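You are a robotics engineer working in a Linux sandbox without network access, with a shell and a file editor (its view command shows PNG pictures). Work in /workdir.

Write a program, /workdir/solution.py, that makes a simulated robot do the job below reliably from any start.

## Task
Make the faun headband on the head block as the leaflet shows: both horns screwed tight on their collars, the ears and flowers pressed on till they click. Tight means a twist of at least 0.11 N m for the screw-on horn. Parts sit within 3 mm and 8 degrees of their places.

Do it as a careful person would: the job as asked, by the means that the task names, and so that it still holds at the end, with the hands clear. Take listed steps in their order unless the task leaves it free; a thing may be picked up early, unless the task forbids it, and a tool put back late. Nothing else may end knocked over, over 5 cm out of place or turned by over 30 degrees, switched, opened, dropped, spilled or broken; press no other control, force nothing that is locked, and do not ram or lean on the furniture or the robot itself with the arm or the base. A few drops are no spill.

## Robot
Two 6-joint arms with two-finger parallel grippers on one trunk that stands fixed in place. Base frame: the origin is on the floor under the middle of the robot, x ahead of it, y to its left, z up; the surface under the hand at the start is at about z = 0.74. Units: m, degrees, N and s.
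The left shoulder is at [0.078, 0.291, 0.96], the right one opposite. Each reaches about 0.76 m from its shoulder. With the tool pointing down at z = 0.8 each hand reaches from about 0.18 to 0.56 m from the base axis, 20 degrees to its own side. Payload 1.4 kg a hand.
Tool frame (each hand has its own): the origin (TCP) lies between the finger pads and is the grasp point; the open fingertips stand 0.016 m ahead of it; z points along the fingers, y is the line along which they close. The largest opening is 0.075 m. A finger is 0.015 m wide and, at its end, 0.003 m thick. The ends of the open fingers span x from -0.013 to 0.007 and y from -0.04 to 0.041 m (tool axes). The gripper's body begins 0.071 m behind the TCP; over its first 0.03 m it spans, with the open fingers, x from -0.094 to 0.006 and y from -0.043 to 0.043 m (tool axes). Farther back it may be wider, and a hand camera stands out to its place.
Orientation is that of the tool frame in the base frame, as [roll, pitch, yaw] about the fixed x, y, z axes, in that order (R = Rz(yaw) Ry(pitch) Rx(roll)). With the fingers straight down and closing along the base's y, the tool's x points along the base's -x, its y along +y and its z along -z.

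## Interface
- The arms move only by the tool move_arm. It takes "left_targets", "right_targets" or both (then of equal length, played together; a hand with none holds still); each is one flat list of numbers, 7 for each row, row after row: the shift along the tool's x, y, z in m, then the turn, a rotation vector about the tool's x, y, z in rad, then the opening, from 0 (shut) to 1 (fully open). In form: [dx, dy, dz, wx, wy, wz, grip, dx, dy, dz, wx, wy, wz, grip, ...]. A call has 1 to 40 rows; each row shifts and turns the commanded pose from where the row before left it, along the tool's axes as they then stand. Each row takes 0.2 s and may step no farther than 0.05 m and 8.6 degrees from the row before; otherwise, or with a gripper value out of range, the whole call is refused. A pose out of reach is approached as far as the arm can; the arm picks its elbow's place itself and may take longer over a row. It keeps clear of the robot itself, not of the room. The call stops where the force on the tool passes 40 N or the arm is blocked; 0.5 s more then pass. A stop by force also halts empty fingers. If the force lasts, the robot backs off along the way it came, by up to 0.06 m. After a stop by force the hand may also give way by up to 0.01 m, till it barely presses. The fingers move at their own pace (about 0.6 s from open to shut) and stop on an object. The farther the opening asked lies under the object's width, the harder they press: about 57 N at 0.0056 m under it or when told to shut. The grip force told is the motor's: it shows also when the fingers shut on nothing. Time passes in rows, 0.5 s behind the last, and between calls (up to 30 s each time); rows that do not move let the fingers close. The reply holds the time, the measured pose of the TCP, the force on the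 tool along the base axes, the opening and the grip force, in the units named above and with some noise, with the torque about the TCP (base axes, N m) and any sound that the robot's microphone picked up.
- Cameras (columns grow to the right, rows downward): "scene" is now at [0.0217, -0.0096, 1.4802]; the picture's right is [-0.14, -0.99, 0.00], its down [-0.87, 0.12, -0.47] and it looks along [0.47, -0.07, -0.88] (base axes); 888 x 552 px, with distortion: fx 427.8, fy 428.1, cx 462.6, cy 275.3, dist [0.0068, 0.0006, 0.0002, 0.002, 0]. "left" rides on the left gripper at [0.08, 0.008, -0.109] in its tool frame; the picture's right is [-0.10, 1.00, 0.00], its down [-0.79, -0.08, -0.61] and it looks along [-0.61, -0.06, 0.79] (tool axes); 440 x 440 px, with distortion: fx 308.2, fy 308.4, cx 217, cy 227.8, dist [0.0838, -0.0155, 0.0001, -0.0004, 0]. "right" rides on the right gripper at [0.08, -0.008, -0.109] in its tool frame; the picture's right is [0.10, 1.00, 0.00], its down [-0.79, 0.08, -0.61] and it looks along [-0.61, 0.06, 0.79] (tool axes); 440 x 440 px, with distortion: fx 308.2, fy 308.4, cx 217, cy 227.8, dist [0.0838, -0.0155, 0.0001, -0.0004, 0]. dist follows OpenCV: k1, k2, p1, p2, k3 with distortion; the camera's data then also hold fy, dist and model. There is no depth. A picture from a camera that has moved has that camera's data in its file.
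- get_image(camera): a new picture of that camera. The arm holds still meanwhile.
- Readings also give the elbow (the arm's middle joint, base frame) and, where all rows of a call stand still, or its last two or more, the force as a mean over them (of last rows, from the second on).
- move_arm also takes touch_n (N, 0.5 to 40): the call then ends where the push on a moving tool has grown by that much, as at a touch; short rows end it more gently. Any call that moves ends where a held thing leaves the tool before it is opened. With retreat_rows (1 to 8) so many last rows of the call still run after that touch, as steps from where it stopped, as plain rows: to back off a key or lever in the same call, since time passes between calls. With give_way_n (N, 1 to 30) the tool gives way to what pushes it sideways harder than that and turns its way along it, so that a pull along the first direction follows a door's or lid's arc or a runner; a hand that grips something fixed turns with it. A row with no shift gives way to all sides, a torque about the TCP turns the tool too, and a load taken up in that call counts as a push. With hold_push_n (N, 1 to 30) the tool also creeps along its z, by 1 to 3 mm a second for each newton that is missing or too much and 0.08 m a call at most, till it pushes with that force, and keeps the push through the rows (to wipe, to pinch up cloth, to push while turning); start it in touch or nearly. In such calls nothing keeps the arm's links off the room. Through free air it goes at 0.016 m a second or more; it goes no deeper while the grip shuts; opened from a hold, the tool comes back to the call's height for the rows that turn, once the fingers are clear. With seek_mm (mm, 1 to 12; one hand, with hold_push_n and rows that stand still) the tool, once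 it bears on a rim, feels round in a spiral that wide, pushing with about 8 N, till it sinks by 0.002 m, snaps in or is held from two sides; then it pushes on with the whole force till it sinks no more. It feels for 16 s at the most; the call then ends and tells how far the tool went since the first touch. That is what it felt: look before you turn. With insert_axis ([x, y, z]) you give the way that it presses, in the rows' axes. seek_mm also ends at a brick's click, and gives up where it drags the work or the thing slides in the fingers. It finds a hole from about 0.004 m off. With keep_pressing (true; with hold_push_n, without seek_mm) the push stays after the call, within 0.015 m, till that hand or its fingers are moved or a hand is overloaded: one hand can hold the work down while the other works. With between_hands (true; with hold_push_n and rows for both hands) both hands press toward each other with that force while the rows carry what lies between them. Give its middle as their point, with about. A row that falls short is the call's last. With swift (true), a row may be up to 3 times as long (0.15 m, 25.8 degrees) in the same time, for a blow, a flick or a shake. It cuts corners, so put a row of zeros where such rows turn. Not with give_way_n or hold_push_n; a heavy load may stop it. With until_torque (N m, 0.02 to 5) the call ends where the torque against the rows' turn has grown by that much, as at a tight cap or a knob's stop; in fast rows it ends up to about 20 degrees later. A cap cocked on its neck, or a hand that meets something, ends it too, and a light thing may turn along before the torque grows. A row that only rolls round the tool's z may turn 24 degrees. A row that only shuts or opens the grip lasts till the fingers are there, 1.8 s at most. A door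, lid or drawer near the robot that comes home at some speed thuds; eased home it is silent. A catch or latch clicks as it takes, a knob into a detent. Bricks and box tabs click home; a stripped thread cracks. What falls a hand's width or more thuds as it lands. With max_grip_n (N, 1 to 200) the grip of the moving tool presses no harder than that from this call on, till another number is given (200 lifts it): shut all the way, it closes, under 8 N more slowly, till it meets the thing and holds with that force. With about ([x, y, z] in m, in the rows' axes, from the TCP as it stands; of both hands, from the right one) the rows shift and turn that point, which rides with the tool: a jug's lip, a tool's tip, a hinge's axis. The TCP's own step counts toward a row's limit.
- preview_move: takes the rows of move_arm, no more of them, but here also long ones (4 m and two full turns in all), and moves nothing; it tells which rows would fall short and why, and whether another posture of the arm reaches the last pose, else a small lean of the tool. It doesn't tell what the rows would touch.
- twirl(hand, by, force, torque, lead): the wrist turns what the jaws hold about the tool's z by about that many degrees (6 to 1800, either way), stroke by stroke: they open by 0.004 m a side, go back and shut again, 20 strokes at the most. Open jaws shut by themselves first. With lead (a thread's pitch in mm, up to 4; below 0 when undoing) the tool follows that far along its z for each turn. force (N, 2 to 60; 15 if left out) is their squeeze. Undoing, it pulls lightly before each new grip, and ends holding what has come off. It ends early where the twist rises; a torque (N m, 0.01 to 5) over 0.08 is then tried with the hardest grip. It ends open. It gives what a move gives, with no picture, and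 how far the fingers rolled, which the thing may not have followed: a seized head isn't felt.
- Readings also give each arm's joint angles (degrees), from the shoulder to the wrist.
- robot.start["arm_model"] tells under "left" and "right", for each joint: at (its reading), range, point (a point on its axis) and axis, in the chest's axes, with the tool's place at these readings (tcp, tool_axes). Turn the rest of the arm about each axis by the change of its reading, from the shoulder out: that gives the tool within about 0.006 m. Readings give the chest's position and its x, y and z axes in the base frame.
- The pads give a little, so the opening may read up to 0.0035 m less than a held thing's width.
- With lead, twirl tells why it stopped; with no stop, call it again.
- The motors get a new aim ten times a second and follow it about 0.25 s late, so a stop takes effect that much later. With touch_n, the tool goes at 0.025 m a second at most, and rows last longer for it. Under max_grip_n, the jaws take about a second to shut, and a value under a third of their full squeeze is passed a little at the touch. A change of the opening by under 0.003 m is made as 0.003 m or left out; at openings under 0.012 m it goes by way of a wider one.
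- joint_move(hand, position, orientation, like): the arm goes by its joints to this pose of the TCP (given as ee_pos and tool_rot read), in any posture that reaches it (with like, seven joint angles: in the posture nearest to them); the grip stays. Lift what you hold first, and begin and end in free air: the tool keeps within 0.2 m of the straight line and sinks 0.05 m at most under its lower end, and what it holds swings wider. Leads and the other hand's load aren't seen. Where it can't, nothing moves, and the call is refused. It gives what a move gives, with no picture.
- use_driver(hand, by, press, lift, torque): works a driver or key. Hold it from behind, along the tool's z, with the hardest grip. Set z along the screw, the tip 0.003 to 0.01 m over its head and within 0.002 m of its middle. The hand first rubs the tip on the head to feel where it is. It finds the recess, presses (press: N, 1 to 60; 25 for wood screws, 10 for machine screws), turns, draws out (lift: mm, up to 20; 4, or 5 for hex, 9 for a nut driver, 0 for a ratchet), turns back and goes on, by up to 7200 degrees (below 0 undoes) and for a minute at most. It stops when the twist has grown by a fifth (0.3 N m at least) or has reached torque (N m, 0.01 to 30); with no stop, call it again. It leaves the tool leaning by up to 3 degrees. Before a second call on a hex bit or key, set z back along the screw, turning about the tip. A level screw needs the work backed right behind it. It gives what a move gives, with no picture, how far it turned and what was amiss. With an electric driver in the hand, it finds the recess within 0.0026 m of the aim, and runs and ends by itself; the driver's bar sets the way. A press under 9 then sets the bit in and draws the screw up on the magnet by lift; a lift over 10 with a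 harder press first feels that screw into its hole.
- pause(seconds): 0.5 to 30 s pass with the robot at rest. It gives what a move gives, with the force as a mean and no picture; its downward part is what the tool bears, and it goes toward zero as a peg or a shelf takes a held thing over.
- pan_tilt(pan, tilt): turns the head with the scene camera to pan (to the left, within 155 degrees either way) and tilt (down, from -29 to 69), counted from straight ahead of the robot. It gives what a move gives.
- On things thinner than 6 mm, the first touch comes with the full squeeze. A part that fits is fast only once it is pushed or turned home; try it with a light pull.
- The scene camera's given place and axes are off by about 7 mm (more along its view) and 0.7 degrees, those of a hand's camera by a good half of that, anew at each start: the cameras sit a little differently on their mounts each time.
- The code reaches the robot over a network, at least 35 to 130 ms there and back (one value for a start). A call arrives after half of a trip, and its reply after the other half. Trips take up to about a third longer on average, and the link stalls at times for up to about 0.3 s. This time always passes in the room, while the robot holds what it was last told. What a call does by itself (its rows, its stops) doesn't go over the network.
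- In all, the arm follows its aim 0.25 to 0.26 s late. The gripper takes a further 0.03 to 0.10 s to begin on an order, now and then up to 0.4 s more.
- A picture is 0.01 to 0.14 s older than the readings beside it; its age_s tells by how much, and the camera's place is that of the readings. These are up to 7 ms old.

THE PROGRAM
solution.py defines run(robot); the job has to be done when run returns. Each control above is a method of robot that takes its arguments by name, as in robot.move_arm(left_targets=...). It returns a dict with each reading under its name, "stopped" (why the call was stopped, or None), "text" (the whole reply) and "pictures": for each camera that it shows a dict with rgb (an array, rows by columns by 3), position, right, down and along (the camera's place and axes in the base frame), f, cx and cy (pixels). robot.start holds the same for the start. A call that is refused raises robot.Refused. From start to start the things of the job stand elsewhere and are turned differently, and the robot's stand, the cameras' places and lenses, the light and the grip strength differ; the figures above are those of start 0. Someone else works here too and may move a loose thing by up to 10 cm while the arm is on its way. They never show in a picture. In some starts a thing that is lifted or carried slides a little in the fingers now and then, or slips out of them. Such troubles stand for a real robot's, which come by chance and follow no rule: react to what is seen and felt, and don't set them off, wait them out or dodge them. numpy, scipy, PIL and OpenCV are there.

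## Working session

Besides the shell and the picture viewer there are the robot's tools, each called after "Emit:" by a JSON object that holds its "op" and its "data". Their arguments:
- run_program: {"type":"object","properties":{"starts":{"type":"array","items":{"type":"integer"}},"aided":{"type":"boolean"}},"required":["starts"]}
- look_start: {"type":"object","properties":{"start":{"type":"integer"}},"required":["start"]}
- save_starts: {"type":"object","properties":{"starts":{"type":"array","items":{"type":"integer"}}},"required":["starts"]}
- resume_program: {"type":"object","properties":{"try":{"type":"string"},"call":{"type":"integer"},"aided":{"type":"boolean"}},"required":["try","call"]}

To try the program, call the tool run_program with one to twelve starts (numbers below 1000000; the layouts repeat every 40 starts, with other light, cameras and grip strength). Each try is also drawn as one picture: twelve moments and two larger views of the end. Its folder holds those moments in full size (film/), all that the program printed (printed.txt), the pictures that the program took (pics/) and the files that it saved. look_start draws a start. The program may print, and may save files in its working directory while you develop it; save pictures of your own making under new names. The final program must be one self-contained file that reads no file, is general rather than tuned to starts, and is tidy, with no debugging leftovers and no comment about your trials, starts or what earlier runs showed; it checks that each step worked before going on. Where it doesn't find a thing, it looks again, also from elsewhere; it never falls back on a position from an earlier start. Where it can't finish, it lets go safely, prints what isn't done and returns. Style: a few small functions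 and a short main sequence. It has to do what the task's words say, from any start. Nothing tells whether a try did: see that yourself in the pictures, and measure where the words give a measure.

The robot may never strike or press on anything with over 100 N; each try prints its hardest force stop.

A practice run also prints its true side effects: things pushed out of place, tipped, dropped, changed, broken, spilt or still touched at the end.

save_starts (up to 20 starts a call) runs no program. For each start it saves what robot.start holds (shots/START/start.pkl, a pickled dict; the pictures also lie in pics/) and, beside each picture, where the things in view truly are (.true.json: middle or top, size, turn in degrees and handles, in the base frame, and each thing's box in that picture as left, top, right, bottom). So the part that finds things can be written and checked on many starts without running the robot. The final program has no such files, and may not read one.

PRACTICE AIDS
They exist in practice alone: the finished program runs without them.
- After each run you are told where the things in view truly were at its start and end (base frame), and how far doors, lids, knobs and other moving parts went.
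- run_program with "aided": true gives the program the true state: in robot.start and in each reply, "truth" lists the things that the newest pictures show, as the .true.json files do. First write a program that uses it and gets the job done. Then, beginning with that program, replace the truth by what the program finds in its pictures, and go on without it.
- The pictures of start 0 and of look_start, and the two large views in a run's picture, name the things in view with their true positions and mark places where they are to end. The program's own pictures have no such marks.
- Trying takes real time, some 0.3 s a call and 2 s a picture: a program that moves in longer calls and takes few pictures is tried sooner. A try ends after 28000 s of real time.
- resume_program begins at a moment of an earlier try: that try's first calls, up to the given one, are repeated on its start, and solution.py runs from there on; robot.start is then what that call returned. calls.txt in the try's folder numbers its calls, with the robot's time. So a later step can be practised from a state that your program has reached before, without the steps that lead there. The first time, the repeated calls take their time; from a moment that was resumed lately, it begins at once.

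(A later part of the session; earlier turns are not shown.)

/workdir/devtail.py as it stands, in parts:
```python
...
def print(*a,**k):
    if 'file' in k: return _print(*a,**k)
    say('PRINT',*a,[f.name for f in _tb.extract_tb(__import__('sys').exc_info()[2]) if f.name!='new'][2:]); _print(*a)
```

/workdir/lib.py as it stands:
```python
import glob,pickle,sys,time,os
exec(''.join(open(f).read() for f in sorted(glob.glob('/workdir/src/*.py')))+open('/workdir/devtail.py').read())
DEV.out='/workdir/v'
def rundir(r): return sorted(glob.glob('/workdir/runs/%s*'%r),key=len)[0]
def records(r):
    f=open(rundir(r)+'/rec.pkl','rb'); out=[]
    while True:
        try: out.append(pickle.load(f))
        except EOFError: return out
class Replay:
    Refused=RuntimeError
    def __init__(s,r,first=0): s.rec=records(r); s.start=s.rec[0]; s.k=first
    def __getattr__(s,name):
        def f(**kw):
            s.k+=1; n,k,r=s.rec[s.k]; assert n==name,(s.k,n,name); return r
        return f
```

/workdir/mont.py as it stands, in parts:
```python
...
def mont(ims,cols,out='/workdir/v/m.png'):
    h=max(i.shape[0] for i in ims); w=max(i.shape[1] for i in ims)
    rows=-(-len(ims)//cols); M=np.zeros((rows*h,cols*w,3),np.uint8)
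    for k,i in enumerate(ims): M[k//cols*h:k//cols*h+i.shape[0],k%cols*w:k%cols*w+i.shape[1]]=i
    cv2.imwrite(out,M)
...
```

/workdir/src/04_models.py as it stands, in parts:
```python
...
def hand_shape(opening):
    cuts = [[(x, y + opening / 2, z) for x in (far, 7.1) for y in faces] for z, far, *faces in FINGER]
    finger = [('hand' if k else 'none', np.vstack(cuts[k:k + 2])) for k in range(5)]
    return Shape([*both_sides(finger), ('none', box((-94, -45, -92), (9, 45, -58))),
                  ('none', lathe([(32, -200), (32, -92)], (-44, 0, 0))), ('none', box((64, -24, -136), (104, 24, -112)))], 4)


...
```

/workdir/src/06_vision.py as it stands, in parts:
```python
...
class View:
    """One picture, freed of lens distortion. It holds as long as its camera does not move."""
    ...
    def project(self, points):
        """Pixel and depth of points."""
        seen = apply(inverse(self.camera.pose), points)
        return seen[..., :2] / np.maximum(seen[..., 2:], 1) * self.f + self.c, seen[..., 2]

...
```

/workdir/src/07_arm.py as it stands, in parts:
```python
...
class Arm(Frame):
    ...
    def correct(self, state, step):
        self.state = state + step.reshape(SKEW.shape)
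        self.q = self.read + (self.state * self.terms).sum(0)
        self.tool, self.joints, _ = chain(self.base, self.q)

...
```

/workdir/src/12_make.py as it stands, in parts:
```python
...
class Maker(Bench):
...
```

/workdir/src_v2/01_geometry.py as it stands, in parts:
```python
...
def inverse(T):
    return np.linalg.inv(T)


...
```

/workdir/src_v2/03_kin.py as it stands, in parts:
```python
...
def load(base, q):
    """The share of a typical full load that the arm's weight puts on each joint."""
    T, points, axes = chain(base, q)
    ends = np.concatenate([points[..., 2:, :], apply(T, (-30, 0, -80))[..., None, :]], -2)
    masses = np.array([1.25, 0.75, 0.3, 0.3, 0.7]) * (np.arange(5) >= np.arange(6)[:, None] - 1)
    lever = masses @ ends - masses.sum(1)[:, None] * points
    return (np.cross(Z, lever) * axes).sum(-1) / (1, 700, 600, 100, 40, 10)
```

Emit:
{"op": "run_program", "data": {"starts": [0,1,2,3,4,5,6,7,8,9,10,11], "aided": true}}

```text
start 0: the program ran to its end; ended at 250 s after 106 calls; force stops 0; side effects: none; picture: runs/019_start0/film.png
truly, at the start (base frame, m): vine headband middle [0.535, 0.23, 0.815], turned -90.0 degrees; moss collar middle [0.467, -0.432, 0.754], turned -49.0 degrees; moss collar middle [0.584, -0.186, 0.754], turned -167.0 degrees; screw-on horn middle [0.615, 0.139, 0.762], turned 90.0 degrees; left faun ear middle [0.346, 0.256, 0.753], turned 151.0 degrees; screw-on horn middle [0.447, -0.282, 0.761], turned 36.0 degrees; right faun ear middle [0.531, -0.239, 0.754], turned 13.0 degrees; red rose middle [0.461, -0.344, 0.761], turned -28.0 degrees; white daisy middle [0.413, 0.412, 0.752], turned -103.0 degrees; white daisy middle [0.331, 0.13, 0.752], turned -147.0 degrees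; pink rose middle [0.453, 0.158, 0.761], turned 65.0 degrees; pink rose middle [0.377, -0.192, 0.761], turned -17.0 degrees; yellow sunflower middle [0.459, 0.292, 0.761], turned -85.0 degrees; head block middle [0.48, -0.025, 0.824], turned -90.0 degrees; dial thermometer middle [0.588, -0.555, 0.801], turned -90.0 degrees; headband board middle [0.48, -0.025, 0.754], turned -90.0 degrees
truly, at the end (base frame, m): vine headband middle [0.535, 0.23, 0.815], turned -90.0 degrees; moss collar middle [0.467, -0.432, 0.754], turned -49.0 degrees; screw-on horn middle [0.615, 0.139, 0.762], turned 90.0 degrees; left faun ear middle [0.346, 0.256, 0.753], turned 151.0 degrees; white daisy middle [0.331, 0.13, 0.752], turned -147.0 degrees; pink rose middle [0.453, 0.158, 0.761], turned 65.0 degrees; dial thermometer middle [0.588, -0.555, 0.801], turned -90.0 degrees; filling funnel middle [0.588, -0.65, 0.808], turned -90.0 degrees
277 30 48

start 1: the program ran to its end; ended at 256 s after 108 calls; force stops 0; side effects: none; picture: runs/019_start1/film.png
truly, at the start (base frame, m): vine headband middle [0.52, 0.309, 0.811], turned 124.0 degrees; moss collar middle [0.434, -0.358, 0.754], turned 94.0 degrees; moss collar middle [0.354, -0.381, 0.754], turned 110.0 degrees; screw-on horn middle [0.519, 0.123, 0.76], turned 75.0 degrees; left faun ear middle [0.356, 0.167, 0.754], turned 98.0 degrees; screw-on horn middle [0.262, -0.231, 0.761], turned -155.0 degrees; right faun ear middle [0.509, -0.247, 0.753], turned -111.0 degrees; red rose middle [0.508, 0.004, 0.761], turned 41.0 degrees; white daisy middle [0.455, 0.17, 0.761], turned 101.0 degrees; white daisy middle [0.253, -0.301, 0.761], turned -24.0 degrees; pink rose middle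 [0.346, 0.27, 0.761], turned 9.0 degrees; pink rose middle [0.234, -0.124, 0.752], turned -129.0 degrees; yellow sunflower middle [0.385, 0.337, 0.761], turned -152.0 degrees; head block middle [0.38, -0.025, 0.824], turned -90.0 degrees; headband board middle [0.38, -0.025, 0.754], turned -90.0 degrees; headband leaflet middle [0.656, -0.019, 0.873], turned -89.0 degrees
truly, at the end (base frame, m): moss collar middle [0.434, -0.358, 0.754], turned 94.0 degrees; moss collar middle [0.354, -0.381, 0.754], turned 110.0 degrees; screw-on horn middle [0.262, -0.231, 0.761], turned -155.0 degrees; right faun ear middle [0.509, -0.247, 0.753], turned -111.0 degrees; white daisy middle [0.253, -0.301, 0.761], turned -24.0 degrees; pink rose middle [0.234, -0.124, 0.752], turned -129.0 degrees; dial thermometer middle [0.488, -0.555, 0.801], turned -90.0 degrees; filling funnel middle [0.488, -0.65, 0.808], turned -90.0 degrees; brown pellet cup middle [0.485, -0.77, 0.779], turned -90.0 degrees
276 32 48

start 2: the program ran to its end; ended at 260 s after 106 calls; force stops 0; side effects: none; picture: runs/019_start2/film.png
truly, at the start (base frame, m): vine headband middle [0.564, 0.419, 0.811], turned -143.0 degrees; moss collar middle [0.4, -0.343, 0.754], turned -96.0 degrees; moss collar middle [0.598, -0.101, 0.754], turned 73.0 degrees; screw-on horn middle [0.574, -0.249, 0.761], turned -119.0 degrees; left faun ear middle [0.574, 0.229, 0.754], turned -31.0 degrees; screw-on horn middle [0.363, -0.149, 0.761], turned 126.0 degrees; right faun ear middle [0.493, -0.127, 0.754], turned -166.0 degrees; red rose middle [0.606, -0.014, 0.761], turned -179.0 degrees; white daisy middle [0.354, 0.083, 0.761], turned -134.0 degrees; white daisy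 middle [0.626, -0.27, 0.752], turned -81.0 degrees; pink rose middle [0.382, -0.047, 0.761], turned -68.0 degrees; pink rose middle [0.494, -0.226, 0.761], turned 149.0 degrees; yellow sunflower middle [0.469, 0.275, 0.761], turned -70.0 degrees; head block middle [0.48, 0.075, 0.824], turned -90.0 degrees; headband board middle [0.48, 0.075, 0.754], turned -90.0 degrees; dial thermometer middle [0.588, -0.455, 0.801], turned -90.0 degrees
truly, at the end (base frame, m): moss collar middle [0.4, -0.343, 0.754], turned -96.0 degrees; screw-on horn middle [0.363, -0.149, 0.761], turned 126.0 degrees; white daisy middle [0.354, 0.083, 0.761], turned -134.0 degrees; pink rose middle [0.382, -0.047, 0.761], turned -68.0 degrees; filling funnel middle [0.588, -0.55, 0.808], turned -90.0 degrees
291 33 48

start 3: the program ran to its end; ended at 279 s after 112 calls; force stops 0; side effects: none; picture: runs/019_start3/film.png
truly, at the start (base frame, m): vine headband middle [0.506, 0.32, 0.815], turned 58.0 degrees; moss collar middle [0.532, -0.194, 0.754], turned 77.0 degrees; moss collar middle [0.441, -0.319, 0.745], turned 78.0 degrees; screw-on horn middle [0.615, -0.048, 0.762], turned 90.0 degrees; left faun ear middle [0.419, 0.565, 0.75], turned 43.0 degrees; screw-on horn middle [0.466, -0.218, 0.761], turned -126.0 degrees; right faun ear middle [0.444, -0.017, 0.756], turned -150.0 degrees; red rose middle [0.5, -0.282, 0.761], turned 41.0 degrees; white daisy middle [0.331, 0.449, 0.752], turned -35.0 degrees; white daisy middle [0.351, 0.183, 0.761], turned 139.0 degrees; pink rose middle [0.608, -0.192, 0.761], turned 104.0 degrees; yellow sunflower middle [0.337, 0.05, 0.752], turned -54.0 degrees; filling funnel middle [0.588, -0.5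, 0.808], turned -90.0 degrees; head block middle [0.48, 0.125, 0.824], turned -90.0 degrees; headband board middle [0.48, 0.125, 0.754], turned -90.0 degrees; cup rack middle [0.7, -0.47, 0.783], turned -90.0 degrees
truly, at the end (base frame, m): vine headband middle [0.506, 0.32, 0.815], turned 58.0 degrees; left faun ear middle [0.419, 0.565, 0.75], turned 43.0 degrees; white daisy middle [0.303, 0.379, 0.752], turned 37.0 degrees
301 34 50

start 4: the program ran to its end; ended at 260 s after 106 calls; force stops 0; side effects: none; picture: runs/019_start4/film.png
truly, at the start (base frame, m): vine headband middle [0.537, 0.414, 0.815], turned -38.0 degrees; moss collar middle [0.606, 0.133, 0.754], turned 43.0 degrees; moss collar middle [0.496, -0.25, 0.754], turned -110.0 degrees; screw-on horn middle [0.361, -0.194, 0.761], turned -166.0 degrees; left faun ear middle [0.542, 0.2, 0.754], turned 16.0 degrees; screw-on horn middle [0.623, -0.162, 0.76], turned 60.0 degrees; right faun ear middle [0.423, -0.085, 0.754], turned 65.0 degrees; red rose middle [0.346, -0.136, 0.761], turned 29.0 degrees; white daisy middle [0.332, 0.044, 0.751], turned -31.0 degrees; white daisy middle [0.347, -0.316, 0.761], turned 29.0 degrees; pink rose middle [0.61, 0.016, 0.761], turned -70.0 degrees; pink rose middle [0.331, -0.06, 0.752], turned 119.0 degrees; yellow sunflower middle [0.286, 0.131, 0.752], turned 80.0 degrees; head block middle [0.48, 0.075, 0.824], turned -90.0 degrees; headband board middle [0.48, 0.075, 0.754], turned -90.0 degrees
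truly, at the end (base frame, m): moss collar middle [0.606, 0.133, 0.754], turned 43.0 degrees; left faun ear middle [0.542, 0.2, 0.754], turned 16.0 degrees; right faun ear middle [0.423, -0.085, 0.754], turned 65.0 degrees; pink rose middle [0.61, 0.016, 0.761], turned -70.0 degrees; filling funnel middle [0.588, -0.55, 0.808], turned -90.0 degrees
274 33 48

start 5: the program ran to its end; ended at 245 s after 106 calls; force stops 0; side effects: none; picture: runs/019_start5/film.png
truly, at the start (base frame, m): vine headband middle [0.414, 0.408, 0.811], turned -16.0 degrees; moss collar middle [0.214, 0.002, 0.754], turned 158.0 degrees; moss collar middle [0.454, 0.061, 0.754], turned 116.0 degrees; screw-on horn middle [0.301, 0.288, 0.761], turned -26.0 degrees; left faun ear middle [0.207, 0.295, 0.753], turned 113.0 degrees; screw-on horn middle [0.365, -0.251, 0.761], turned -1.0 degrees; right faun ear middle [0.427, -0.034, 0.754], turned -45.0 degrees; red rose middle [0.201, -0.317, 0.752], turned -89.0 degrees; white daisy middle [0.346, 0.509, 0.761], turned -88.0 degrees; white daisy middle [0.409, -0.185, 0.761], turned -174.0 degrees; pink rose middle [0.182, 0.459, 0.752], turned -144.0 degrees; pink rose middle [0.279, 0.009, 0.761], turned 60.0 degrees; yellow sunflower middle [0.199, 0.568, 0.752], turned 78.0 degrees; dial thermometer middle [0.438, -0.405, 0.801], turned -90.0 degrees; filling funnel middle [0.438, -0.5, 0.808], turned -90.0 degrees; cup rack middle [0.55, -0.47, 0.783], turned -90.0 degrees
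truly, at the end (base frame, m): screw-on horn middle [0.365, -0.251, 0.761], turned -1.0 degrees; red rose middle [0.201, -0.317, 0.752], turned -89.0 degrees; filling funnel middle [0.438, -0.5, 0.808], turned -90.0 degrees; dial thermometer middle [0.438, -0.405, 0.801], turned -90.0 degrees; brown pellet cup middle [0.435, -0.62, 0.779], turned -90.0 degrees; cup rack middle [0.55, -0.47, 0.783], turned -90.0 degrees; bath board middle [0.51, -0.705, 0.779], turned -90.0 degrees
284 35 48

start 6: the program ran to its end; ended at 251 s after 111 calls; force stops 0; side effects: none; picture: runs/019_start6/film.png
truly, at the start (base frame, m): vine headband middle [0.435, 0.23, 0.815], turned -90.0 degrees; moss collar middle [0.239, -0.232, 0.752], turned 94.0 degrees; moss collar middle [0.524, -0.301, 0.751], turned 154.0 degrees; screw-on horn middle [0.229, -0.129, 0.752], turned -130.0 degrees; left faun ear middle [0.233, 0.072, 0.751], turned -177.0 degrees; screw-on horn middle [0.247, -0.326, 0.761], turned -91.0 degrees; right faun ear middle [0.326, -0.439, 0.753], turned 115.0 degrees; red rose middle [0.25, -0.431, 0.761], turned 6.0 degrees; white daisy middle [0.501, 0.312, 0.761], turned 60.0 degrees; white daisy middle [0.397, -0.14, 0.761], turned 158.0 degrees; pink rose middle [0.257, 0.406, 0.752], turned 161.0 degrees; pink rose middle [0.445, -0.386, 0.761], turned -11.0 degrees; yellow sunflower middle [0.26, -0.007, 0.761], turned -68.0 degrees; head block middle [0.38, -0.025, 0.824], turned -90.0 degrees; headband board middle [0.38, -0.025, 0.754], turned -90.0 degrees; dial thermometer middle [0.488, -0.555, 0.801], turned -90.0 degrees
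truly, at the end (base frame, m): moss collar middle [0.239, -0.232, 0.752], turned 94.0 degrees; moss collar middle [0.524, -0.301, 0.751], turned 154.0 degrees; screw-on horn middle [0.229, -0.129, 0.752], turned -130.0 degrees; screw-on horn middle [0.247, -0.326, 0.761], turned -91.0 degrees; right faun ear middle [0.326, -0.439, 0.753], turned 115.0 degrees; red rose middle [0.25, -0.431, 0.761], turned 6.0 degrees; yellow sunflower middle [0.26, -0.007, 0.761], turned -68.0 degrees; dial thermometer middle [0.488, -0.555, 0.801], turned -90.0 degrees; filling funnel middle [0.488, -0.65, 0.808], turned -90.0 degrees; brown pellet cup middle [0.485, -0.77, 0.779], turned -90.0 degrees
284 35 50

start 7: the program ran to its end; ended at 284 s after 110 calls; force stops 0; side effects: none; picture: runs/019_start7/film.png
truly, at the start (base frame, m): vine headband middle [0.435, 0.368, 0.815], turned -146.0 degrees; moss collar middle [0.607, -0.181, 0.754], turned 61.0 degrees; moss collar middle [0.33, -0.094, 0.75], turned 2.0 degrees; screw-on horn middle [0.505, -0.043, 0.761], turned 101.0 degrees; left faun ear middle [0.329, 0.236, 0.75], turned 81.0 degrees; screw-on horn middle [0.507, -0.192, 0.761], turned -168.0 degrees; right faun ear middle [0.384, -0.175, 0.754], turned -177.0 degrees; red rose middle [0.465, -0.242, 0.761], turned 6.0 degrees; white daisy middle [0.353, 0.512, 0.761], turned -168.0 degrees; white daisy middle [0.348, -0.024, 0.761], turned 144.0 degrees; pink rose middle [0.606, 0.255, 0.761], turned -21.0 degrees; pink rose middle [0.45, -0.03, 0.761], turned -96.0 degrees; yellow sunflower middle [0.527, 0.506, 0.761], turned 124.0 degrees; filling funnel middle [0.588, -0.5, 0.808], turned -90.0 degrees; head block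 middle [0.48, 0.125, 0.824], turned -90.0 degrees; cup rack middle [0.7, -0.47, 0.783], turned -90.0 degrees
truly, at the end (base frame, m): vine headband middle [0.435, 0.368, 0.815], turned -146.0 degrees; moss collar middle [0.607, -0.181, 0.754], turned 61.0 degrees; moss collar middle [0.33, -0.094, 0.75], turned 2.0 degrees; screw-on horn middle [0.505, -0.043, 0.761], turned 101.0 degrees; left faun ear middle [0.329, 0.236, 0.75], turned 81.0 degrees; screw-on horn middle [0.507, -0.192, 0.761], turned -168.0 degrees; right faun ear middle [0.384, -0.175, 0.754], turned -177.0 degrees; red rose middle [0.465, -0.242, 0.761], turned 6.0 degrees; white daisy middle [0.348, -0.024, 0.761], turned 144.0 degrees; pink rose middle [0.423, -0.118, 0.76], turned -88.0 degrees; filling funnel middle [0.588, -0.5, 0.808], turned -90.0 degrees
304 36 50

start 8: the program ran to its end; ended at 237 s after 106 calls; force stops 0; side effects: none; picture: runs/019_start8/film.png
truly, at the start (base frame, m): vine headband middle [0.477, 0.235, 0.811], turned -173.0 degrees; moss collar middle [0.181, -0.108, 0.75], turned -44.0 degrees; moss collar middle [0.374, -0.303, 0.754], turned -84.0 degrees; screw-on horn middle [0.429, -0.261, 0.761], turned 132.0 degrees; left faun ear middle [0.277, 0.194, 0.754], turned 17.0 degrees; screw-on horn middle [0.51, -0.399, 0.752], turned 85.0 degrees; right faun ear middle [0.4, -0.448, 0.754], turned -59.0 degrees; red rose middle [0.308, -0.487, 0.761], turned -171.0 degrees; white daisy middle [0.182, 0.246, 0.752], turned -107.0 degrees; white daisy middle [0.448, -0.21, 0.761], turned -67.0 degrees; pink rose middle [0.187, 0.363, 0.752], turned -100.0 degrees; pink rose middle [0.243, -0.426, 0.761], turned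 -58.0 degrees; yellow sunflower middle [0.265, 0.256, 0.761], turned 59.0 degrees; head block middle [0.33, -0.075, 0.824], turned -90.0 degrees; headband board middle [0.33, -0.075, 0.754], turned -90.0 degrees; headband leaflet middle [0.594, -0.075, 0.873], turned -92.0 degrees
truly, at the end (base frame, m): vine headband middle [0.477, 0.235, 0.811], turned -173.0 degrees; left faun ear middle [0.277, 0.194, 0.754], turned 17.0 degrees; right faun ear middle [0.4, -0.448, 0.754], turned -59.0 degrees; red rose middle [0.308, -0.487, 0.761], turned -171.0 degrees; white daisy middle [0.182, 0.246, 0.752], turned -107.0 degrees; yellow sunflower middle [0.265, 0.256, 0.761], turned 59.0 degrees; dial thermometer middle [0.438, -0.605, 0.801], turned -90.0 degrees; filling funnel middle [0.438, -0.7, 0.808], turned -90.0 degrees; cup rack middle [0.55, -0.67, 0.783], turned -90.0 degrees; brown pellet cup middle [0.435, -0.82, 0.779], turned -90.0 degrees
271 29 48

start 9: the program ran to its end; ended at 272 s after 107 calls; force stops 0; side effects: none; picture: runs/019_start9/film.png
truly, at the start (base frame, m): vine headband middle [0.485, 0.395, 0.815], turned -25.0 degrees; moss collar middle [0.28, -0.072, 0.75], turned -122.0 degrees; screw-on horn middle [0.471, -0.215, 0.761], turned 178.0 degrees; left faun ear middle [0.413, 0.514, 0.754], turned -169.0 degrees; screw-on horn middle [0.478, 0.003, 0.761], turned -53.0 degrees; right faun ear middle [0.396, -0.095, 0.756], turned 79.0 degrees; red rose middle [0.296, -0.236, 0.761], turned 130.0 degrees; white daisy middle [0.288, 0.56, 0.752], turned 179.0 degrees; white daisy middle [0.398, -0.181, 0.761], turned 105.0 degrees; pink rose middle [0.534, 0.271, 0.761], turned 159.0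 degrees; pink rose middle [0.657, -0.178, 0.751], turned 108.0 degrees; yellow sunflower middle [0.413, 0.28, 0.761], turned -147.0 degrees; head block middle [0.43, 0.125, 0.824], turned -90.0 degrees; headband board middle [0.43, 0.125, 0.754], turned -90.0 degrees
truly, at the end (base frame, m): moss collar middle [0.28, -0.072, 0.75], turned -122.0 degrees; screw-on horn middle [0.471, -0.215, 0.761], turned 178.0 degrees; right faun ear middle [0.396, -0.095, 0.756], turned 79.0 degrees; red rose middle [0.296, -0.236, 0.761], turned 130.0 degrees; white daisy middle [0.398, -0.181, 0.761], turned 105.0 degrees; filling funnel middle [0.538, -0.5, 0.808], turned -90.0 degrees; brown pellet cup middle [0.535, -0.62, 0.779], turned -90.0 degrees
296 34 48

start 10: the program ran to its end; ended at 256 s after 106 calls; force stops 0; side effects: none; picture: runs/019_start10/film.png
truly, at the start (base frame, m): vine headband middle [0.485, 0.23, 0.815], turned -90.0 degrees; moss collar middle [0.282, 0.121, 0.75], turned 58.0 degrees; moss collar middle [0.395, -0.219, 0.754], turned 68.0 degrees; screw-on horn middle [0.47, -0.408, 0.761], turned 87.0 degrees; left faun ear middle [0.4, 0.127, 0.754], turned -121.0 degrees; screw-on horn middle [0.485, -0.188, 0.761], turned -66.0 degrees; right faun ear middle [0.307, -0.302, 0.754], turned -48.0 degrees; white daisy middle [0.399, 0.295, 0.761], turned 35.0 degrees; white daisy middle [0.297, -0.082, 0.761], turned 117.0 degrees; pink rose middle [0.297, 0.322, 0.761], turned 19.0 degrees; pink rose middle [0.303, -0.397, 0.761], turned -17.0 degrees; yellow sunflower middle [0.375, 0.379, 0.761], turned 41.0 degrees; head block middle [0.43, -0.025, 0.824], turned -90.0 degrees; headband board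 middle [0.43, -0.025, 0.754], turned -90.0 degrees
truly, at the end (base frame, m): moss collar middle [0.395, -0.219, 0.754], turned 68.0 degrees; screw-on horn middle [0.47, -0.408, 0.761], turned 87.0 degrees; screw-on horn middle [0.485, -0.188, 0.761], turned -66.0 degrees; right faun ear middle [0.307, -0.302, 0.754], turned -48.0 degrees; pink rose middle [0.303, -0.397, 0.761], turned -17.0 degrees; dial thermometer middle [0.538, -0.555, 0.801], turned -90.0 degrees; filling funnel middle [0.538, -0.65, 0.808], turned -90.0 degrees
280 31 48

start 11: the program ran to its end; ended at 265 s after 110 calls; force stops 0; side effects: none; picture: runs/019_start11/film.png
truly, at the start (base frame, m): vine headband middle [0.348, 0.359, 0.811], turned -168.0 degrees; moss collar middle [0.37, 0.1, 0.754], turned -105.0 degrees; moss collar middle [0.298, -0.163, 0.754], turned 70.0 degrees; screw-on horn middle [0.555, -0.137, 0.761], turned 48.0 degrees; left faun ear middle [0.552, 0.185, 0.754], turned -81.0 degrees; screw-on horn middle [0.271, -0.321, 0.755], turned -146.0 degrees; right faun ear middle [0.516, -0.323, 0.754], turned 38.0 degrees; red rose middle [0.3, 0.0, 0.761], turned 127.0 degrees; white daisy middle [0.301, 0.069, 0.761], turned -138.0 degrees; white daisy middle [0.456, -0.414, 0.761], turned -43.0 degrees; pink rose middle [0.55, 0.064, 0.761], turned -37.0 degrees; pink rose middle [0.428, -0.36, 0.761], turned 121.0 degrees; yellow sunflower middle [0.467, 0.272, 0.761], turned 50.0 degrees; head block middle [0.43, -0.025, 0.824], turned -90.0 degrees; headband board middle [0.43, -0.025, 0.754], turned -90.0 degrees
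truly, at the end (base frame, m): vine headband middle [0.348, 0.359, 0.811], turned -168.0 degrees; moss collar middle [0.423, 0.117, 0.754], turned -104.0 degrees; left faun ear middle [0.552, 0.185, 0.754], turned -81.0 degrees; pink rose middle [0.55, 0.064, 0.761], turned -37.0 degrees; yellow sunflower middle [0.467, 0.272, 0.761], turned 50.0 degrees; dial thermometer middle [0.538, -0.555, 0.801], turned -90.0 degrees; filling funnel middle [0.538, -0.65, 0.808], turned -90.0 degrees
297 35 50
```

```bash
cd /workdir && cat > vw.py <<'E'
from lib import *
def load_views(s):
    f=open(sorted(glob.glob(f'/workdir/runs/*_start{s}/views.pkl'))[-1],'rb'); out=[]
    while True:
        try: out.append(pickle.load(f))
        except EOFError: return out
_B=[]
def bench():
    if not _B: _B.append(Maker(Replay('008')))
    return _B[0]
def setup(b,d):
    b.board.state=d['board']; b.head.state=inverse(d['board'])@d['head']
    for a,(q,o) in zip(b.arms,d['arms']): a.read=q; a.correct(0*a.state,np.zeros(42)); a.opening=o; a.shape=hand_shape(round(o*4)/4)
    cam={c.name:c for c in (b.scene,*[a.camera for a in b.arms])}[d['cam']]
    cam.state=inverse(cam.parent.pose)@d['pose'] if cam.parent else d['pose']; cam.tint=d['tint']
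    return View(d['pic'],cam)
def groups(V):
    g={}
    for d in V:
        if isinstance(d['tag'],tuple): g.setdefault((d['tag'][0],*d['tag'][1].round(1)),[]).append(d)
    return g
def crop(v,at,half,n,im=None,sc=1):
    uv,z=v.project(at); h=half*v.f[0]/z
    im=(255*(v.rgb[:,:,::-1]/255)**0.75).astype(np.uint8) if im is None else im
    k=n/(2*h*sc); M=np.float32([[-k,0,n/2+k*((uv[0]+.5)*sc-.5)],[0,-k,n/2+k*((uv[1]+.5)*sc-.5)]])
    return cv2.warpAffine(im,M,(n,n),flags=cv2.INTER_CUBIC)
E
cat mont.py; python - <<'E'
from vw import *
from mont import mont
b=bench(); ims=[]
for s in range(12):
    V=load_views(s); g=groups(V); print(s,len(g),[d['tint'] for d in V if d['cam']=='scene'][-1],np.min([[x if x is not None else 1 for x in d['shares']] for d in V],0),sum((d['shares'][1] or 0)<.5 for d in V),sum(d['cam']=='scene' for d in V))
    for name in ('moss collar','screw-on horn','left faun ear','right faun ear','pink rose','red rose','white daisy','yellow sunflower'):
        k=[k for k in g if k[0]==name][0]
        ims.append(crop(setup(b,g[k][0]),np.array(k[1:]),50 if 'horn' in name or 'ear' in name else 25,125))
ims=[ims[i*8+j] for j in range(8) for i in range(12)]
mont(ims,12)
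print(V[-1]['truth'][0])
E
```

```text
import sys,cv2,numpy as np,glob,os
def mont(ims,cols,out='/workdir/v/m.png'):
    h=max(i.shape[0] for i in ims); w=max(i.shape[1] for i in ims)
    rows=-(-len(ims)//cols); M=np.zeros((rows*h,cols*w,3),np.uint8)
    for k,i in enumerate(ims): M[k//cols*h:k//cols*h+i.shape[0],k%cols*w:k%cols*w+i.shape[1]]=i
    cv2.imwrite(out,M)
if __name__=='__main__':
    # mont.py run cols scale ids...
    d=glob.glob('/workdir/runs/%s*'%sys.argv[1])[0]; cols=int(sys.argv[2]); sc=float(sys.argv[3])
    fs=sorted(glob.glob(d+'/pics/*.png'),key=lambda f:int(os.path.basename(f).split('_')[0]))
    sel=[]
    for a in sys.argv[4:]:
        lo,hi=(a.split('-')+[a])[:2] if '-' in a else (a,a)
        sel+=[f for f in fs if int(lo)<=int(os.path.basename(f).split('_')[0])<=int(hi)]
    ims=[]
    for f in sel:
        i=cv2.imread(f)
        if 'scene' not in f: i=cv2.rotate(i,cv2.ROTATE_180)
        else: i=i[56:496,224:664]
        if os.environ.get('CROP'):
            x0,y0,x1,y1=map(int,os.environ['CROP'].split(',')); i=i[y0:y1,x0:x1]
        i=cv2.resize(i,None,fx=sc,fy=sc,interpolation=cv2.INTER_CUBIC if sc>1 else cv2.INTER_AREA)
        if os.environ.get('GAM'): i=(255*(i/255)**float(os.environ['GAM'])).astype(np.uint8)
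        cv2.putText(i,os.path.basename(f)[:-4],(4,14),0,0.45,(0,255,255),1); ims.append(i)
    mont(ims,cols)
0 13 [ 0.06 -0.02 -0.05] [0.79 0.72] 0 1
1 13 [-0.18  0.01 -0.04] [0.74 0.75] 0 1
2 13 [0.27 0.02 0.  ] [0.55 0.62] 0 1
3 14 [-0.02 -0.07 -0.12] [0.55 0.65] 0 1
4 13 [ 0.07 -0.01 -0.04] [0.8  0.47] 1 1
5 13 [-0.17  0.04 -0.04] [0.62 0.72] 0 3
6 14 [ 0.09  0.   -0.04] [0.73 0.48] 1 1
7 14 [ 0.05 -0.01 -0.08] [0.86 0.65] 0 1
8 13 [ 0.09 -0.02 -0.07] [0.76 0.78] 0 2
9 13 [ 0.25 -0.04 -0.08] [0.74 0.59] 0 1
10 13 [ 0.21 -0.04 -0.09] [0.78 0.67] 0 1
11 14 [ 0.12  0.01 -0.  ] [0.66 0.5 ] 1 1
{'name': 'vine headband', 'centre': [0.348, 0.359, 0.811], 'size': [0.19, 0.065, 0.132], 'yaw': -168.0, 'tilt': 4, 'foot_top_z': [0.738, 0.883]}
```

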